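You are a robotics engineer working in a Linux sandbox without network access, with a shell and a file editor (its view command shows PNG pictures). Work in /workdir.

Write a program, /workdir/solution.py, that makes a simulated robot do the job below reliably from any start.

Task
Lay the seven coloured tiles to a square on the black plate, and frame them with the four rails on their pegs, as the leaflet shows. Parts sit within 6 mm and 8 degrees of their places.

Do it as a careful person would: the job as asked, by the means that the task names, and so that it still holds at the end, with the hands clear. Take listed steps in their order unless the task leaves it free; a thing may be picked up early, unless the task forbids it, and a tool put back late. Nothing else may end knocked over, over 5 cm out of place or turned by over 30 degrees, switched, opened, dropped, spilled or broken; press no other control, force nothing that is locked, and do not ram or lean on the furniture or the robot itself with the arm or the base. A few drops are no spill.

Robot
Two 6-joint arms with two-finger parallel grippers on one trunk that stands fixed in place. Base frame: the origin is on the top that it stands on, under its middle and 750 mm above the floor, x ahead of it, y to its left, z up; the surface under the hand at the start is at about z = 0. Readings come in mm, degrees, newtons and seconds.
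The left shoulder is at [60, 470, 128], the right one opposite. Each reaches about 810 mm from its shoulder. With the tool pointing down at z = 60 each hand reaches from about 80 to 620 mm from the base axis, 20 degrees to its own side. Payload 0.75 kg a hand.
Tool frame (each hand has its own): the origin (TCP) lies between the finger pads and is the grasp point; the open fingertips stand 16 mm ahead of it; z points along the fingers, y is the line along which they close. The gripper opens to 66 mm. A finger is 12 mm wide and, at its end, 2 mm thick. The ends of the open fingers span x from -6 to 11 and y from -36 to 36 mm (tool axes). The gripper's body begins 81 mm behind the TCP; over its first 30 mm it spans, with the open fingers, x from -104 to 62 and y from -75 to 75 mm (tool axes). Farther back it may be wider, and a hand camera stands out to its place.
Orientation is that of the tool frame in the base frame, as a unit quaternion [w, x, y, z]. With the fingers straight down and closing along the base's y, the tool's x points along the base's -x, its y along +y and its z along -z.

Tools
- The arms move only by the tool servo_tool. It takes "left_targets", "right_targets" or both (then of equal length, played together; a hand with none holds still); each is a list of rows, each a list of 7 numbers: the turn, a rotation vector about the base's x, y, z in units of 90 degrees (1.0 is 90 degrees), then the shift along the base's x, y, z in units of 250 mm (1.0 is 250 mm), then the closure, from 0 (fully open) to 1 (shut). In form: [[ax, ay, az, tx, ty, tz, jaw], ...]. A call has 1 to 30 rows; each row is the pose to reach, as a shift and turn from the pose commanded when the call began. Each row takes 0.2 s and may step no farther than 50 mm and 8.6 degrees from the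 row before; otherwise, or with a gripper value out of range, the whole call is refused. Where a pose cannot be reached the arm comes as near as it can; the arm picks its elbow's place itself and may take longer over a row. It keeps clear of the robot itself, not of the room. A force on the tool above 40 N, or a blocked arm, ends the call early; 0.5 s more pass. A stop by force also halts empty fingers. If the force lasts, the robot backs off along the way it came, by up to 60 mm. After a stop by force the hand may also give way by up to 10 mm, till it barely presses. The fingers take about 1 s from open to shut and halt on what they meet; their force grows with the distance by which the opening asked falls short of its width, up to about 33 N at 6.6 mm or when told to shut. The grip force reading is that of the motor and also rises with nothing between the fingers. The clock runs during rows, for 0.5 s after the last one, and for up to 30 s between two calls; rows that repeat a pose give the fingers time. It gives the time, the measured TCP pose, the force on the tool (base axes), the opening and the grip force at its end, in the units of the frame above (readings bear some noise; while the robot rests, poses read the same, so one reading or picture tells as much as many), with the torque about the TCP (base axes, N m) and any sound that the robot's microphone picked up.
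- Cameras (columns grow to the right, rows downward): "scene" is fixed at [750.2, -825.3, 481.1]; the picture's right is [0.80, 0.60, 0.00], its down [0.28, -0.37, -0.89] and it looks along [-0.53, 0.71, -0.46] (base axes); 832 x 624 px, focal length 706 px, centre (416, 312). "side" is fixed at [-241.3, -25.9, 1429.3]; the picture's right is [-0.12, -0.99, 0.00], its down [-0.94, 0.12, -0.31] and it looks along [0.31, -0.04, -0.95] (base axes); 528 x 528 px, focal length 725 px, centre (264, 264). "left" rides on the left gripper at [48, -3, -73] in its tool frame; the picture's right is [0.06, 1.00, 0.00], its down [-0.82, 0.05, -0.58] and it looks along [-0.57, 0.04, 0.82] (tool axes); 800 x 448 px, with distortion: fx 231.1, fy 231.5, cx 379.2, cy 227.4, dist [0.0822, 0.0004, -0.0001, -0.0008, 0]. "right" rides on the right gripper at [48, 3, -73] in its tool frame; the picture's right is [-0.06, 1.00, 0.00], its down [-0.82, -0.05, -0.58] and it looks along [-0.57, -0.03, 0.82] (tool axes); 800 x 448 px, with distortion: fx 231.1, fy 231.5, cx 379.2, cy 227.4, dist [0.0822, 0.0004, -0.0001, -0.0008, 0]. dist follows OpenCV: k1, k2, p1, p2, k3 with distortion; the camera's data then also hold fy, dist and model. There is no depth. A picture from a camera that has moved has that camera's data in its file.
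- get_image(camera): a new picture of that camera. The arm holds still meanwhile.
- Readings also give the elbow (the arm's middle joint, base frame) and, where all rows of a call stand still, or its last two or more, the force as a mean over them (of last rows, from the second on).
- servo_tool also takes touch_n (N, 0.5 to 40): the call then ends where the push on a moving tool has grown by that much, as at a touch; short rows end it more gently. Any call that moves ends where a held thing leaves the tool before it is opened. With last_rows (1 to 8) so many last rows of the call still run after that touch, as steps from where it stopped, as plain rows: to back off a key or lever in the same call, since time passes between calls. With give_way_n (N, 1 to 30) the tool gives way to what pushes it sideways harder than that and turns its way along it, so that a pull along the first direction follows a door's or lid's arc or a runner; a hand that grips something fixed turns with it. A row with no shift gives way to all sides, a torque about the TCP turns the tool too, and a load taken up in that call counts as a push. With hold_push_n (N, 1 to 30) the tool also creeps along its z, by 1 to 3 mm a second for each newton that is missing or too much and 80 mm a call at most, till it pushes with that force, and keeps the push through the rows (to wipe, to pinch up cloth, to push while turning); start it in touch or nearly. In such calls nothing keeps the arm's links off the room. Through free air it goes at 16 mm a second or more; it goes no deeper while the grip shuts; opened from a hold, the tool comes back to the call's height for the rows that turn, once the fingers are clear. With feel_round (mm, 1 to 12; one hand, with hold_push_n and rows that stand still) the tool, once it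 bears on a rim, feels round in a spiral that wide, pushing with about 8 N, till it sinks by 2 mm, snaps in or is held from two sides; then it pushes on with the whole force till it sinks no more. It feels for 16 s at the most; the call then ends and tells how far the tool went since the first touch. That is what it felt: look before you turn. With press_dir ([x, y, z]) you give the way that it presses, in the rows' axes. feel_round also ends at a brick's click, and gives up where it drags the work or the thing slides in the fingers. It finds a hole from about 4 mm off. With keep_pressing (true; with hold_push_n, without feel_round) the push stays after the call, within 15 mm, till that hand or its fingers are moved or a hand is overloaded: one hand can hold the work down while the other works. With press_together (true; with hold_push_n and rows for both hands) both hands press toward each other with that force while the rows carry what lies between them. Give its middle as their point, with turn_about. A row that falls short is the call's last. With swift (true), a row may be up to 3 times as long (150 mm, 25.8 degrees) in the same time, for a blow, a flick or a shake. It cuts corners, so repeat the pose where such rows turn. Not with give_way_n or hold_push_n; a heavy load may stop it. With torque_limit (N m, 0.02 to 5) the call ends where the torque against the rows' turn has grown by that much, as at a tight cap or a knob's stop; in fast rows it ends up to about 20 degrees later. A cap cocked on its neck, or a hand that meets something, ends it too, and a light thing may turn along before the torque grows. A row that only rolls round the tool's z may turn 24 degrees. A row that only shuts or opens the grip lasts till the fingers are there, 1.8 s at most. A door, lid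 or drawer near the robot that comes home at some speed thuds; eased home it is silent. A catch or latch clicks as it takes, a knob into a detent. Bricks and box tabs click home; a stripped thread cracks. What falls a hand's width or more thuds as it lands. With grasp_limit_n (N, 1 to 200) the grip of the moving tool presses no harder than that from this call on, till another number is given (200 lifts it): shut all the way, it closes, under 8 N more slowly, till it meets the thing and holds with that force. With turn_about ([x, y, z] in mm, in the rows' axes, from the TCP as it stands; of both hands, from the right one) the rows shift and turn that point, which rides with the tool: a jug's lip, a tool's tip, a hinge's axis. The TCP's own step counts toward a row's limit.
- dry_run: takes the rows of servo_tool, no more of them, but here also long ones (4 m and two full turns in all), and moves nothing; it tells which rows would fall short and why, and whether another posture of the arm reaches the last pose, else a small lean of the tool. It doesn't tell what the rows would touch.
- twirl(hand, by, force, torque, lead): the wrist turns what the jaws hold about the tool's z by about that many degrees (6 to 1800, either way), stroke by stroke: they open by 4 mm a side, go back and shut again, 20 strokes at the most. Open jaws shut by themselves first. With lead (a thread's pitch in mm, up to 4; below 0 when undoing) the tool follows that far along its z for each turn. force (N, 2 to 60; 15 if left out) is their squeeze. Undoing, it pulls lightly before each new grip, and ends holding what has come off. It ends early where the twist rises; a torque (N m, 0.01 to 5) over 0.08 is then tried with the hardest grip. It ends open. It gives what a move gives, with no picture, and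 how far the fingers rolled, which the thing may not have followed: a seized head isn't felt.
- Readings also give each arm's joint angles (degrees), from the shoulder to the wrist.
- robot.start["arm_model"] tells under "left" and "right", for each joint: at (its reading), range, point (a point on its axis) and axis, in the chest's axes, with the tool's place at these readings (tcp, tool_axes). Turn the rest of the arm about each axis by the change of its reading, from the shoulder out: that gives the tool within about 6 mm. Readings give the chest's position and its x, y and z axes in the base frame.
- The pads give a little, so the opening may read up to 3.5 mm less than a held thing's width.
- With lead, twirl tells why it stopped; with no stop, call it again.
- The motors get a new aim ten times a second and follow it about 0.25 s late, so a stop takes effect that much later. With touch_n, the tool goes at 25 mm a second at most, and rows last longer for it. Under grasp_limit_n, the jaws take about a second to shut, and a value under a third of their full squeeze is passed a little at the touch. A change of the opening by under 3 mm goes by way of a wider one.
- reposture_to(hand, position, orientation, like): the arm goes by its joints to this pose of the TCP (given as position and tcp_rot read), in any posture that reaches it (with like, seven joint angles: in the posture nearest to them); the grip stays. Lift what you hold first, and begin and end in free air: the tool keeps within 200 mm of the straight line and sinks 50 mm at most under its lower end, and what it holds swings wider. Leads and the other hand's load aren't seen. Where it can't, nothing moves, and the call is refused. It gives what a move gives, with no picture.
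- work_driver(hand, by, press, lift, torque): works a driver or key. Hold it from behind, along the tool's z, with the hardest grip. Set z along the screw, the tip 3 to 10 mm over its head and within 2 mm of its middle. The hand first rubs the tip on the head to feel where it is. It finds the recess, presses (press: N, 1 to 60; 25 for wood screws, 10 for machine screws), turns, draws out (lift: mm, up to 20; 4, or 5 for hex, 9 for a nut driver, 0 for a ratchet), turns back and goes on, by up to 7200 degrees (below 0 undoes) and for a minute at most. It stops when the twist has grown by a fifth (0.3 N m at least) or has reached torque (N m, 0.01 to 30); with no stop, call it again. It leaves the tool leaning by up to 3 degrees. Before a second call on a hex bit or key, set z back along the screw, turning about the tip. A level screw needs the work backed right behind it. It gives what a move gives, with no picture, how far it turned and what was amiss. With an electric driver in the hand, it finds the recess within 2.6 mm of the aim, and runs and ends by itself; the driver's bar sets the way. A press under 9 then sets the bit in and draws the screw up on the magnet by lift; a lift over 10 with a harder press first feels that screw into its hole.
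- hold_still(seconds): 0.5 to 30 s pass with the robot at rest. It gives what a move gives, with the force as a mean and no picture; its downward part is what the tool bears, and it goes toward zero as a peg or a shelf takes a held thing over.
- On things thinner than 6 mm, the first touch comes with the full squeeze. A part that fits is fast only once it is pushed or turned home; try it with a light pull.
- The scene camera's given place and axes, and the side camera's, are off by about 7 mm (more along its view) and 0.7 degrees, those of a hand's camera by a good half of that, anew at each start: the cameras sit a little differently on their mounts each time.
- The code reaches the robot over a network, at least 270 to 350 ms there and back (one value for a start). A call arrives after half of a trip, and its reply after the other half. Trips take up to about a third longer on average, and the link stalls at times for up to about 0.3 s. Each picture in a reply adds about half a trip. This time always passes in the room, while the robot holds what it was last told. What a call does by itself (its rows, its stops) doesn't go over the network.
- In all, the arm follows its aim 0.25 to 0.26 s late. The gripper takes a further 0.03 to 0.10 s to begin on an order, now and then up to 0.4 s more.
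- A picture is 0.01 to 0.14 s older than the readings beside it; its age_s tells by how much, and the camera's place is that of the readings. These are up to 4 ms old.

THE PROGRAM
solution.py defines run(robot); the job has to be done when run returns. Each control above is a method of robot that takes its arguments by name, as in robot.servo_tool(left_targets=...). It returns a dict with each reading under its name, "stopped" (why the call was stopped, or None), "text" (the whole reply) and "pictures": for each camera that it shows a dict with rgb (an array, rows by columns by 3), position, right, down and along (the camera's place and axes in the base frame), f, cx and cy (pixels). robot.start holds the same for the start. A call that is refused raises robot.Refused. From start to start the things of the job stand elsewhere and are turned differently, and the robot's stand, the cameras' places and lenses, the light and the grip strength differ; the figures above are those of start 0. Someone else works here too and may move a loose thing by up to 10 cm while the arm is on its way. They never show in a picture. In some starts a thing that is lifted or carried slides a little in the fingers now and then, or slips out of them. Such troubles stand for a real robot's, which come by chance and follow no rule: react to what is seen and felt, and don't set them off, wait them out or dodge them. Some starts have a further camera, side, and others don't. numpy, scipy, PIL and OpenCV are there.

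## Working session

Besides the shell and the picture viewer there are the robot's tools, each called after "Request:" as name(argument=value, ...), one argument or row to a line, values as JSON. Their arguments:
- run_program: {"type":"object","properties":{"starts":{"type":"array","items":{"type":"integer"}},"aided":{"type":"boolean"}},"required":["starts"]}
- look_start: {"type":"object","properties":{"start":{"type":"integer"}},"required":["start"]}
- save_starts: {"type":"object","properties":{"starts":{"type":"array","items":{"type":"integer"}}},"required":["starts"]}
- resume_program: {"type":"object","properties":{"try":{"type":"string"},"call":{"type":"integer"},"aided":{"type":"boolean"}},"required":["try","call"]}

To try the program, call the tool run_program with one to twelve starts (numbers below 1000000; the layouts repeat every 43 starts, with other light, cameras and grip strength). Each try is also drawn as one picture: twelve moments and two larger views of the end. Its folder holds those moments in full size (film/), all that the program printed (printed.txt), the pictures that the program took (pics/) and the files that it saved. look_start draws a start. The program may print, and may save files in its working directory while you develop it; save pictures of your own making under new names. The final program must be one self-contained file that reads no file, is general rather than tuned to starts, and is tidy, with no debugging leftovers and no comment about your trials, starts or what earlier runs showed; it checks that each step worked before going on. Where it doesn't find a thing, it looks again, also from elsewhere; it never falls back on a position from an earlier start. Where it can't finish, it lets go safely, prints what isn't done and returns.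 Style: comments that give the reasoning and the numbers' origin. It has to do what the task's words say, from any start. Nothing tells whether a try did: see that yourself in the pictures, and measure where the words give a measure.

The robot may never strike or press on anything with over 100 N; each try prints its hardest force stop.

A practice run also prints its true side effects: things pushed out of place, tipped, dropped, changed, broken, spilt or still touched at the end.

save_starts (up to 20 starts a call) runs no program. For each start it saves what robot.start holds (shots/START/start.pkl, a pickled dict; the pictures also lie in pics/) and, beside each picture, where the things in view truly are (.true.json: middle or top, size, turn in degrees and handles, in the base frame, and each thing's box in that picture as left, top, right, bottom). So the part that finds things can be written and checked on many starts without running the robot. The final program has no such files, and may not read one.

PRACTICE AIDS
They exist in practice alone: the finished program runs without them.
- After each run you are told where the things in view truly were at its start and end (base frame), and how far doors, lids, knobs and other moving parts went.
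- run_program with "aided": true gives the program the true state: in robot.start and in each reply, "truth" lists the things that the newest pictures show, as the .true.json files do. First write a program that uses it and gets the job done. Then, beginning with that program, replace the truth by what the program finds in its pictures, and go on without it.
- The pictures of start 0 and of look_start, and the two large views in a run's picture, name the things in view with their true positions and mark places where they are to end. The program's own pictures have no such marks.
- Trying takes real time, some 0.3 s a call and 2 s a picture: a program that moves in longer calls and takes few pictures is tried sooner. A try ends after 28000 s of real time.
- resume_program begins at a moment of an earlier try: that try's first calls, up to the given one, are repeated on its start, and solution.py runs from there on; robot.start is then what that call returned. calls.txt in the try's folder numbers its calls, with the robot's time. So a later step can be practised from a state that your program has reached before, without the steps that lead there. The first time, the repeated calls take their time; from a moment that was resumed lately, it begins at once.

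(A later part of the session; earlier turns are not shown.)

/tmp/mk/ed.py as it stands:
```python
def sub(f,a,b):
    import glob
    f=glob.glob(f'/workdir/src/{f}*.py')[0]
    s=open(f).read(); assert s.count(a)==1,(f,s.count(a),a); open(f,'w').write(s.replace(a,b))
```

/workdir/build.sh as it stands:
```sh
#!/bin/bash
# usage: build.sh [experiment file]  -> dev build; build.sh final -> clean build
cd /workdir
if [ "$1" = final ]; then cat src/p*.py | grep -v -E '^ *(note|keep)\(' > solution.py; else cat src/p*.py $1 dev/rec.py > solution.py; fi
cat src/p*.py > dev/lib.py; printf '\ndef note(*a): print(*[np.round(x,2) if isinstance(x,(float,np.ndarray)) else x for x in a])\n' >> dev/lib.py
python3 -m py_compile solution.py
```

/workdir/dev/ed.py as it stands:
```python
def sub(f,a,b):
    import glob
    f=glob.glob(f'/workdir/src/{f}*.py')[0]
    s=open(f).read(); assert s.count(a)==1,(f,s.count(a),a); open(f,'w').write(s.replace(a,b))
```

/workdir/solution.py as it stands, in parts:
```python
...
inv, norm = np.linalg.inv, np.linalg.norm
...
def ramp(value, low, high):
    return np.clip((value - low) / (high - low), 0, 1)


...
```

```bash
cd /workdir && ls runs/046* | head -30; for d in runs/046*/; do echo $d; done; grep -h "staging" -r runs/046*/ --include=notes.txt | head -80
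```

```text
runs/046_start306:
calls.txt
film
film.png
keep.pkl
log.pkl
notes.txt
pics
printed.txt
solution.py

runs/046_start310:
calls.txt
film
film.png
keep.pkl
log.pkl
notes.txt
pics
printed.txt
solution.py

runs/046_start311:
calls.txt
film
film.png
keep.pkl
log.pkl
notes.txt
pics
runs/046_start306/
runs/046_start310/
runs/046_start311/
runs/046_start312/
runs/046_start317/
runs/046_start318/
runs/046_start323/
runs/046_start331/
runs/046_start337/
runs/046_start338/
runs/046_start342/
runs/046_start343/
[174]   staging 1.2 [-1.  0.] room 8.02 2.39 0.12
[174]   staging 5.71 [0. 0.] room 8.6 3.43 0.29
[174]   staging 8.51 [0. 0.] room 8.6 4.7 0.43
[176]   staging 1.2 [-0.75  0.  ] room 8.19 2.37 0.11
[176]   staging 5.43 [0. 0.] room 8.6 3.53 0.27
[176]   staging 8.23 [0. 0.] room 8.6 4.8 0.41
[238]   staging 1.2 [-6.    8.75] room 1.72 1.8 0.96
[238]   staging 4.12 [-6.  8.] room 2.17 2.38 0.77
[238]   staging 6.92 [-5.    6.75] room 2.4 2.41 0.77
[240]   staging 1.2 [-6.    8.75] room 1.73 1.84 0.95
[240]   staging 4.16 [-5.75  7.75] room 2.25 2.18 0.75
[240]   staging 6.96 [-5.    6.75] room 2.41 2.46 0.77
[407]   staging 1.2 [-7.25 -1.75] room 4.61 2.41 0.44
[407]   staging 4.76 [-0.25 -3.  ] room 2.56 2.49 0.39
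[407]   staging 7.56 [-0.25  0.  ] room 2.59 4.47 0.39
[409]   staging 1.2 [-7.5  -1.75] room 4.64 2.4 0.45
[409]   staging 5.04 [-0.25 -3.  ] room 2.55 2.55 0.4
[409]   staging 7.84 [-0.25  0.  ] room 2.59 4.49 0.4
[412]   staging 1.2 [-7.5  -1.75] room 4.64 2.4 0.45
[412]   staging 5.04 [-0.25 -3.  ] room 2.55 2.55 0.4
[412]   staging 7.84 [-0.25  0.  ] room 2.59 4.49 0.4
[414]   staging 1.2 [-7.75 -1.5 ] room 4.4 2.45 0.46
[414]   staging 5.15 [-0.25 -3.  ] room 2.55 2.56 0.41
[414]   staging 7.95 [-0.25  0.  ] room 2.59 4.49 0.41
[418]   staging 1.2 [-7.75 -1.5 ] room 4.4 2.45 0.46
[418]   staging 5.15 [-0.25 -3.  ] room 2.55 2.56 0.41
[418]   staging 7.95 [-0.25  0.  ] room 2.59 4.49 0.41
[420]   staging 1.2 [-7.75 -1.5 ] room 4.4 2.47 0.46
[420]   staging 5.13 [-0.25 -3.  ] room 2.55 2.56 0.41
[420]   staging 7.93 [-0.25  0.  ] room 2.59 4.49 0.41
[478]   staging 1.2 [-5.25  5.  ] room 9.7 2.52 0.42
[478]   staging 5.6 [0. 0.] room 2.46 5.05 0.28
[478]   staging 8.4 [0. 0.] room 2.46 20.0 0.42
[480]   staging 1.2 [-4.75  5.25] room 9.65 2.42 0.42
[480]   staging 5.65 [0. 0.] room 2.58 5.06 0.28
[480]   staging 8.45 [0. 0.] room 2.58 20.0 0.42
[503]   staging 1.2 [-3.25 13.75] room 2.48 2.37 0.78
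[503]   staging 3.9 [0.5 0. ] room 1.89 4.88 0.45
[503]   staging 6.7 [0.5 0. ] room 1.89 20.0 0.59
[505]   staging 1.2 [-3.5  13.75] room 2.37 2.59 0.78
[505]   staging 3.93 [0.5 0. ] room 1.89 5.01 0.45
[505]   staging 6.73 [0.5 0. ] room 1.89 20.0 0.59
[530]   staging 1.2 [-1.  1.] room 0.78 0.75 1.97
[530]   staging 4.91 [ 0.25 -0.25] room 2.04 4.02 0.39
[530]   staging 7.71 [ 0.25 -0.25] room 2.04 7.76 0.53
[532]   staging 1.2 [-1.    1.25] room 0.54 0.62 2.44
[532]   staging 5.17 [ 0.25 -0.5 ] room 2.05 3.68 0.41
[532]   staging 7.97 [ 0.25 -0.5 ] room 2.05 7.86 0.55
[535]   staging 1.2 [-1.    1.25] room 0.54 0.62 2.44
[535]   staging 5.17 [ 0.25 -0.5 ] room 2.05 3.68 0.41
[535]   staging 7.97 [ 0.25 -0.5 ] room 2.05 7.86 0.55
[537]   staging 1.2 [-1.    1.25] room 0.55 0.56 2.42
[537]   staging 5.25 [ 0.25 -0.5 ] room 2.06 3.75 0.41
[537]   staging 8.05 [ 0.25 -0.5 ] room 2.06 7.83 0.55
[540]   staging 1.2 [-1.    1.25] room 0.55 0.56 2.42
[540]   staging 5.25 [ 0.25 -0.5 ] room 2.06 3.75 0.41
[540]   staging 8.05 [ 0.25 -0.5 ] room 2.06 7.83 0.55
[542]   staging 1.2 [-1.    1.25] room 0.55 0.57 2.43
[542]   staging 5.25 [ 0.25 -0.5 ] room 2.06 3.69 0.41
[542]   staging 8.05 [ 0.25 -0.5 ] room 2.06 7.78 0.55
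[566]   staging 1.2 [-0.75  0.  ] room 1.44 0.29 3.02
[566]   staging 4.16 [0.25 0.5 ] room 2.51 4.57 0.24
[566]   staging 6.96 [0.25 0.5 ] room 2.51 20.0 0.38
[568]   staging 1.2 [1.75 2.75] room 0.64 0.15 3.53
[568]   staging 4.27 [0.5  0.25] room 2.41 4.54 0.25
[568]   staging 7.07 [0.5  0.25] room 2.41 20.0 0.39
[144]   staging 1.2 [-0.5  0. ] room 8.35 2.47 0.09
[144]   staging 4.48 [0. 0.] room 8.59 3.45 0.22
[144]   staging 7.28 [0. 0.] room 8.59 4.71 0.36
[146]   staging 1.2 [-0.25  0.  ] room 8.53 2.37 0.08
[146]   staging 4.42 [0. 0.] room 8.6 3.58 0.22
[146]   staging 7.22 [0. 0.] room 8.6 4.85 0.36
[215]   staging 1.2 [-6.5  8.5] room 1.31 1.32 1.45
[215]   staging 4.97 [-6.5  7.5] room 1.91 2.02 0.95
[215]   staging 7.77 [-6.   6.5] room 2.36 2.29 0.86
[217]   staging 1.2 [-6.5  8.5] room 1.31 1.28 1.49
[217]   staging 5.03 [-6.5  7.5] room 1.92 2.01 0.95
[217]   staging 7.83 [-6.   6.5] room 2.36 2.28 0.86
[219]   staging 1.2 [-6.5  8.5] room 1.31 1.28 1.49
[219]   staging 5.03 [-6.5  7.5] room 1.92 2.01 0.95
```

```bash
cd /workdir && grep -n "def ramp" -A5 src/p*.py && python3 - <<'E'
import sys; sys.path.insert(0,'dev')
from ed import sub
sub('pb', '''        ways = []
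        # Lower is gentler. Where it is tight,''', '''        # Blue has to stay up to 11 mm off. Any farther, and a tile is apt to jam on its way in.
        sliding = 0.05 * norm(shifts, axis=-1) + ramp(norm(shifts, axis=-1), 11, 14)
        ways = []
        # Lower is gentler. Where it is tight,''')
sub('pb', '''            cost = 0.05 * norm(shifts, axis=-1) + 0.05 * height + 60''', '''            cost = sliding + 0.05 * height + 60''')
E
./build.sh final; wc solution.py; awk 'length>120' solution.py | head; grep -n -E "note|keep\b|Recorder|pickle|open\(|imwrite|truth" solution.py
```

```text
src/p2_camera.py:126:def ramp(value, low, high):
src/p2_camera.py-127-    return np.clip((value - low) / (high - low), 0, 1)
src/p2_camera.py-128-
src/p2_camera.py-129-
src/p2_camera.py-130-def fit_pose(T, sightings, prior, doubt, scale):
src/p2_camera.py-131-    """Move the body pose T until its points lie in the planes in which they were seen.
  2420  16272 125344 solution.py
1028:        """Match the part's shape to its colour's patches, and keep the first whose outline fits.
1109:        """Fit a part that lies somewhere, and keep its pose if the pictures bear it out.
1545:        If they keep ending a little high, that is the table: far out, heights are up to 3 mm off.
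```

```bash
cd /workdir && sed -n 1,400p solution.py
```

```text
"""Lay the tangram on its plate and frame it, in the leaflet's order.

Units are mm and radians; a pose is a 4 x 4 matrix. The arms are soft and their
readings are off by degrees, so the program first calibrates each arm and its
hand camera against the fingers and the plate. It then measures every part from
close by, sets it down near its place and slides it home with the fingertips.
"""
from itertools import islice, product

import cv2
import numpy as np
from scipy.optimize import least_squares
from scipy.spatial.transform import Rotation

DEG = np.pi / 180
inv, norm = np.linalg.inv, np.linalg.norm


class Trouble(Exception):
    """A step did not work out; the caller may look again and repeat it."""


# ------------------------------------------------------------------ geometry

def pose(rotation=np.eye(3), position=(0, 0, 0)):
    T = np.eye(4)
    T[:3, :3], T[:3, 3] = rotation, position
    return T


def turn(vector):
    return cv2.Rodrigues(np.asarray(vector, float))[0]


def turn_of(R):
    """Rotation vector of R, exact also for tiny angles."""
    v = np.array([R[2, 1] - R[1, 2], R[0, 2] - R[2, 0], R[1, 0] - R[0, 1]]) / 2
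    angle = np.arctan2(norm(v), (np.trace(R) - 1) / 2)
    return v / np.sinc(angle / np.pi) if angle < 3 else cv2.Rodrigues(np.array(R))[0].ravel()


def rot_x(a):
    return turn((a, 0, 0))


def rot_y(a):
    c, s = np.cos(a), np.sin(a)
    return np.array([[c, 0, s], [0, 1, 0], [-s, 0, c]])


def rot_z(a):
    c, s = np.cos(a), np.sin(a)
    return np.array([[c, -s, 0], [s, c, 0], [0, 0, 1]])


def twist(six):
    return pose(turn(six[3:]), six[:3])


def twist_of(T):
    return np.r_[T[:3, 3], turn_of(T[:3, :3])]


def flat(x, y, yaw=0.0, z=0.0):
    return pose(rot_z(yaw), (x, y, z))


def moved(T, shift):
    return pose(T[:3, :3], T[:3, 3] + shift)


def raised(T, dz):
    return moved(T, (0, 0, dz))


def apply(T, points):
    return np.asarray(points) @ T[:3, :3].T + T[:3, 3]


def at_height(points, z):
    points = np.asarray(points, float)
    return np.c_[points, np.full(len(points), z)]


def wrap(angle, period=2 * np.pi):
    return (angle + period / 2) % period - period / 2


def unit(v):
    return v / (norm(v, axis=-1, keepdims=True) + 1e-12)


def yaw_of(T):
    return np.arctan2(T[1, 0] - T[0, 1], T[0, 0] + T[1, 1])


def tilt_of(T):
    return np.arccos(min(1.0, abs(T[2, 2])))


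def level(T):
    return flat(T[0, 3], T[1, 3], yaw_of(T), T[2, 3])


def box(x0, x1, y0, y1):
    return np.array([[x0, y0], [x1, y0], [x1, y1], [x0, y1]], float)


def normals(polygon):
    """Outward normals of a convex, anticlockwise polygon; side i starts at corner i."""
    sides = np.roll(polygon, -1, axis=0) - polygon
    return unit(np.c_[sides[:, 1], -sides[:, 0]])


def outside(points, polygon):
    """How far each point lies beyond the polygon's sides (below 0: inside)."""
    n = normals(polygon)
    return (points[..., :2] @ n.T - np.sum(polygon * n, axis=1)).max(axis=-1)


def gap_between(a, b, shifts=np.zeros(2)):
    """Gap between two convex polygons (below 0: overlap), for each shift of the first."""
    n = np.vstack([-normals(a), normals(b)])
    return ((a @ n.T).min(axis=0) - (b @ n.T).max(axis=0) + shifts @ n.T).max(axis=-1)


def hull(points):
    return cv2.convexHull(np.float32(points[:, :2]))[:, 0].astype(float)


def ring(radius, count):
    return radius * np.array([rot_z(a)[:2, 0] for a in np.arange(count) * 2 * np.pi / count])


class Body:
    """A convex prism that stands on z = 0 of its frame; T is its pose, None while unknown."""

    def __init__(self, outline, height, T=None):
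        self.outline, self.height, self.T = outline, height, T
        n = normals(outline)
        self.normals = np.vstack([at_height(n, 0), (0, 0, 1), (0, 0, -1)])
        self.offsets = np.r_[np.sum(outline * n, axis=1), height, 0]
        self.corners = np.vstack([at_height(outline, 0), at_height(outline, height)])

    def beyond(self, points):
        """How far points lie beyond each face."""
        return apply(inv(self.T), points) @ self.normals.T - self.offsets

    def hides(self, eye, points):
        """Whether the body, grown sideways by a millimetre, lies between the eye and each point."""
        start, end = (self.beyond(p) - (self.normals[:, 2] == 0) for p in (eye, points))
        t = start / np.where(abs(start - end) < 1e-9, 1e-9, start - end)
        enter = np.where(start > end, t, 0).max(axis=-1).clip(0)
        leave = np.where(start <= end, t, 1).min(axis=-1)
        return (enter < leave) & ((1 - enter) * norm(points - eye, axis=-1) > 2)

    @property
    def footprint(self):
        return hull(apply(self.T, self.corners))

    @property
    def top(self):
        return apply(self.T, self.corners)[:, 2].max()

    @property
    def middle(self):
        return apply(self.T, (0, 0, self.height / 2))


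DOWN = pose(rot_y(np.pi))


def hand_pose(position, yaw, pitch=0.0, roll=0.0):
    """Fingers down, the camera looking toward yaw; pitch leans them that way too."""
    return pose(rot_z(yaw) @ rot_y(np.pi - pitch) @ rot_x(roll), position)


# ---------------------------------------------------------------- kinematics
# Link sizes and joint ranges are those of robot.start["arm_model"].

UPPER_ARM = np.array([59.55, 0.0, 300.0])
FOREARM, WRIST_TO_TCP, TCP_TO_TIP = 300.0, 199.7, 16.0
JOINT_LOW = np.array([-170, -100, 24, -170, 8, -168]) * DEG     # elbow: 13 deg short of straight
JOINT_HIGH = np.array([170, 67, 172, 170, 123, 168]) * DEG


def forward(shoulder, q):
    R = rot_z(q[0]) @ rot_y(q[1])
    p = shoulder + R @ UPPER_ARM
    R = R @ rot_y(q[2])
    p = p + R[:, 2] * FOREARM
    R = R @ rot_z(q[3]) @ rot_y(q[4]) @ rot_z(q[5])
    return pose(R, p + R[:, 2] * WRIST_TO_TCP)


def inverse(shoulder, T):
    """Elbow-up joint angles for a TCP pose; out of reach, the arm comes out straight."""
    w = T[:3, 3] - T[:3, 2] * WRIST_TO_TCP - shoulder
    upper, crank = norm(UPPER_ARM), np.arctan2(UPPER_ARM[0], UPPER_ARM[2])
    bend = np.arccos(np.clip((w @ w - upper ** 2 - FOREARM ** 2) / (2 * upper * FOREARM), -1, 1))
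    lean = np.arctan2(norm(w[:2]), w[2]) - np.arctan2(FOREARM * np.sin(bend), upper + FOREARM * np.cos(bend))
    waist = np.arctan2(w[1], w[0])
    M = (rot_z(waist) @ rot_y(lean + bend)).T @ T[:3, :3]
    return np.array([waist, lean - crank, bend + crank, np.arctan2(M[1, 2], M[0, 2]),
                     np.arccos(np.clip(M[2, 2], -1, 1)), np.arctan2(M[2, 1], -M[2, 0])])


# ------------------------------------------------------------------ pictures
# The hand frame used throughout has the tool's axes, with its origin midway between
# the two fingertips' ends. Finger outline (x, y beyond the pad, z), measured in it:

TIP_HALF = 5.0
FINGER_EDGES = np.array([[[5.0, 1.6, 0], [12.0, 17.5, -35.6]],      # outer edge, camera side
                         [[5.0, 0, 0], [-5.0, 0, 0]],               # the tip's end
                         [[-5.0, 0, 0], [-25.1, 5.6, -55.6]]])      # inner edge, far side
TABLE_COLOUR = np.array([196.0, 167.0, 91.0])       # as a camera of average colour cast shows it


def finger_edges(gap, side):
    return (FINGER_EDGES + (0, gap / 2, 0)) * (1, side, 1)


def tool_camera(side):
    """The hand camera in the TCP's frame, as the robot reckons it."""
    along = unit(np.array([-0.5744, 0.0345 * side, 0.8179]))
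    right = np.array([0.0604 * side, 0.9982, 0.0])
    right = unit(right - along * (right @ along))
    return pose(np.c_[right, np.cross(along, right), along], (47.5, -2.8 * side, -72.6))


class Shot:
    """A hand camera's picture, freed of distortion, with the arm's state at that moment."""

    def __init__(self, arm, picture, q):
        self.arm, self.q, self.gap = arm, q, arm.gap
        # The given centre counts from the picture's corner, OpenCV from the first pixel's middle.
        self.f, self.centre = picture["f"], np.array([picture["cx"], picture["cy"]]) - 0.5
        K = np.array([[self.f, 0, self.centre[0]], [0, self.f, self.centre[1]], [0, 0, 1]])
        lens = K.copy()
        lens[1, 1] = picture.get("fy", self.f)
        height, width = picture["rgb"].shape[:2]
        u, v = cv2.initUndistortRectifyMap(lens, np.array(picture.get("dist", np.zeros(5)), float),
                                           None, K, (width, height), cv2.CV_32FC1)
        self.rgb = cv2.remap(np.ascontiguousarray(picture["rgb"][..., :3], np.uint8), u, v, cv2.INTER_CUBIC)
        self.lit = ((u > 2) & (u < width - 3) & (v > 2) & (v < height - 3)).astype(np.uint8)
        # Exposure changes from picture to picture; the yellow table, where it shows, is the yardstick.
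        sample = np.float32(self.rgb[::5, ::5])
        hue, saturation, value = cv2.split(cv2.cvtColor(sample, cv2.COLOR_RGB2HSV))
        table = sample[(abs(hue - 44) < 11) & (abs(saturation - 0.53) < 0.18) & (value > 80)]
        self.table = np.median(table, axis=0) if len(table) > 300 else 1.15 * TABLE_COLOUR
        self.light = self.table[1] * TABLE_COLOUR[0] / TABLE_COLOUR[1]
        self.update()

    def update(self):
        """Take the camera's place and the fingers' shadow from the arm's present calibration."""
        self.hand = self.arm.hand_at(self.q)
        self.camera = self.hand @ self.arm.mount
        hidden = np.zeros_like(self.lit)
        for side in (-1, 1):
            e = self.pixels(apply(inv(self.arm.mount), finger_edges(self.gap, side)))
            # Past the measured edges the finger is taken as wide as the picture and as long.
            low = e[2, 0] + 6 * (e[2, 1] - e[2, 0])
            far = self.centre[0] + side * 2000
            outline = [e[0, 1], e[0, 0], e[1, 0], e[1, 1], low, (far, low[1]), (far, e[0, 1, 1])]
            cv2.fillPoly(hidden, [np.int32(outline)], 1)
        self.clear = self.lit & (1 - cv2.dilate(hidden, np.ones((7, 7), np.uint8)))

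    def pixels(self, points):
        """Project points that are given in the camera's frame."""
        depth = points[..., 2:]
        return np.where(depth > 5, self.f * points[..., :2] / np.maximum(depth, 5) + self.centre, -999)

    def project(self, points):
        return self.pixels(apply(inv(self.camera), points))

    def colours(self, uv):
        uv = uv.astype(np.float32)
        return cv2.remap(self.rgb.astype(np.float32), uv, None, cv2.INTER_LINEAR)

    def sees(self, uv):
        u, v = np.rint(uv[..., 0]).astype(int), np.rint(uv[..., 1]).astype(int)
        height, width = self.clear.shape
        return (self.clear[v.clip(0, height - 1), u.clip(0, width - 1)] > 0) & \
            (u >= 0) & (u < width) & (v >= 0) & (v < height)

    def shows(self, points, bodies):
        """Which points are in the picture, with no finger and none of these bodies in front of them."""
        seen = self.sees(self.project(points))
        for body in bodies:
            if body.T is not None and seen.any() and norm(body.T[:2, 3] - points[:, :2].mean(axis=0)) < 300:
                seen &= ~body.hides(self.camera[:3, 3], points)
        return seen

    def planes(self, uv, n):
        """Normals of the planes through the lens and the image lines (point uv, normal n)."""
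        return np.c_[n, -np.sum(n * (uv - self.centre), axis=1) / self.f]

    def trace(self, T, points, along, outward, reach, judge, masked=True):
        """Look for a body's edge across each of its points; T is the body in the camera's frame.

        judge(inner, outer) rates the colours on both sides of a candidate. Returns the
        indices of the points that found an edge, their planes, and how many were in view.
        """
        uv = self.pixels(apply(T, points))
        step = self.pixels(apply(T, points + 0.1 * along)) - uv
        n = unit(np.c_[step[:, 1], -step[:, 0]])
        n *= np.sign(np.sum(n * (self.pixels(apply(T, points + 0.1 * outward)) - uv), axis=1))[:, None]
        index = np.flatnonzero(self.sees(uv) if masked else uv[:, 0] > 0)
        if not len(index):
            return index, np.zeros((0, 3)), 0
        uv, n = uv[index], n[index]
        s = np.arange(-reach - 3, reach + 3.1, 0.5)
        ray = uv[:, None] + s[:, None] * n[:, None]
        sideways = np.c_[n[:, 1], -n[:, 0]][:, None]
        profile = self.colours(np.vstack([ray - sideways, ray, ray + sideways]))
        profile = profile.reshape(3, len(uv), -1, 3).mean(axis=0)
        slope = norm(profile[:, 7:-3] - profile[:, 3:-7], axis=2)
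        rating = judge(profile[:, :-10], profile[:, 10:])
        s, rows = s[5:-5], np.arange(len(uv))
        peak = (slope >= np.roll(slope, 1, axis=1)) & (slope >= np.roll(slope, -1, axis=1)) & (slope > 8)
        score = (np.sqrt(slope) * rating * peak / (1 + (s / (1.5 * reach)) ** 2))[:, 1:-1]
        best = score.argmax(axis=1) + 1
        a, b, c = (slope[rows, best + k] for k in (-1, 0, 1))
        found = uv + (s[best] + 0.25 * (a - c) / np.minimum(a - 2 * b + c, -1e-6))[:, None] * n
        good = (score.max(axis=1) > 0) & (rating[rows, best] > 0.3)
        if masked:
            good &= self.sees(found)
        return index[good], self.planes(found[good], n[good]), len(index)


def ramp(value, low, high):
    return np.clip((value - low) / (high - low), 0, 1)


def fit_pose(T, sightings, prior, doubt, scale):
    """Move the body pose T until its points lie in the planes in which they were seen.

    A sighting is (shot, camera pose, body points, planes, weights). doubt is the prior's
    covariance, in the body's axes; scale is the miss in pixels that halves a
    point's say. Returns the pose, its information matrix and the misses in pixels.
    """
    for _ in range(5):
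        rows, misses, weights = [np.zeros((0, 6))], [np.zeros(0)], [np.zeros(0)]
        for shot, camera, points, planes, weight in sightings:
            M = inv(camera) @ T
            seen = apply(M, points)
            gain = shot.f / np.maximum(seen[:, 2], 5)
            miss = np.sum(planes * seen, axis=1) * gain
            n = (planes * gain[:, None] - np.outer(miss * gain / shot.f, (0, 0, 1))) @ M[:3, :3]
            rows.append(np.c_[n, np.cross(points, n)])
            misses.append(miss)
            weights.append(weight / (1 + (miss / scale) ** 2))
        J, miss, w = np.vstack(rows), np.concatenate(misses), np.concatenate(weights)
        information = J.T @ (J * w[:, None]) / scale ** 2
        pull = J.T @ (w * miss) / scale ** 2 + inv(doubt) @ twist_of(inv(prior) @ T)
        T = T @ twist(-np.linalg.solve(information + inv(doubt), pull))
    return T, information, miss


def spread(xy, z, tilt, yaw):
    """A pose's covariance, from standard deviations in mm and degrees."""
    return np.diag([xy, xy, z, tilt * DEG, tilt * DEG, yaw * DEG]) ** 2


def find_mount(shots, nominal):
    """The camera's pose in the hand frame, from the outlines of the dark fingers."""
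    def judge(inner, outer):
        return ramp(outer.max(axis=-1) - inner.max(axis=-1), 25, 60) * (np.ptp(inner, axis=-1) < 45)

    T = prior = inv(nominal)
    for reach, scale in ((24, 8), (14, 4), (7, 2), (3, 0.7), (2, 0.4)):
        sightings, wanted = [], 0
        for shot in shots:
            for side in (-1, 1):
                outwards = ((1, 0, 0), (0, -side, 0), (0, -side, 0))
                for (a, b), last, outward in zip(finger_edges(shot.gap, side), (0.5, 0.85, 0.7), outwards):
                    points = a + np.linspace(0.15, last, 10)[:, None] * (b - a)
                    index, planes, count = shot.trace(T, points, unit(b - a), np.array(outward), reach, judge, False)
                    sightings.append((shot, np.eye(4), points[index], planes, np.ones(len(index))))
                    wanted += count
        T, _, miss = fit_pose(T, sightings, prior, spread(4, 5, 0.35, 0.35), scale)
    if np.sum(abs(miss) < 1) < 0.4 * wanted:
        raise Trouble("the fingers are not where the hand camera should see them")
    return inv(T)


# ---------------------------------------------------------------------- arms

OPEN = 66.0
# Friction lets a joint rest this far short of its command, with the wrist 500 mm out.
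JOINT_PLAY = np.array([0.16, 1.0, 0.54, 0.24, 0.29, 0.22]) * DEG
STROKE = 35.0       # a descent this long, slowing down, ends within about 0.6 mm of where it last did


class Arm:
    """One arm, driven in terms of the true pose of its fingertips."""

    def __init__(self, robot, name):
        self.robot, self.name = robot, name
        self.side = 1 if name == "left" else -1
```

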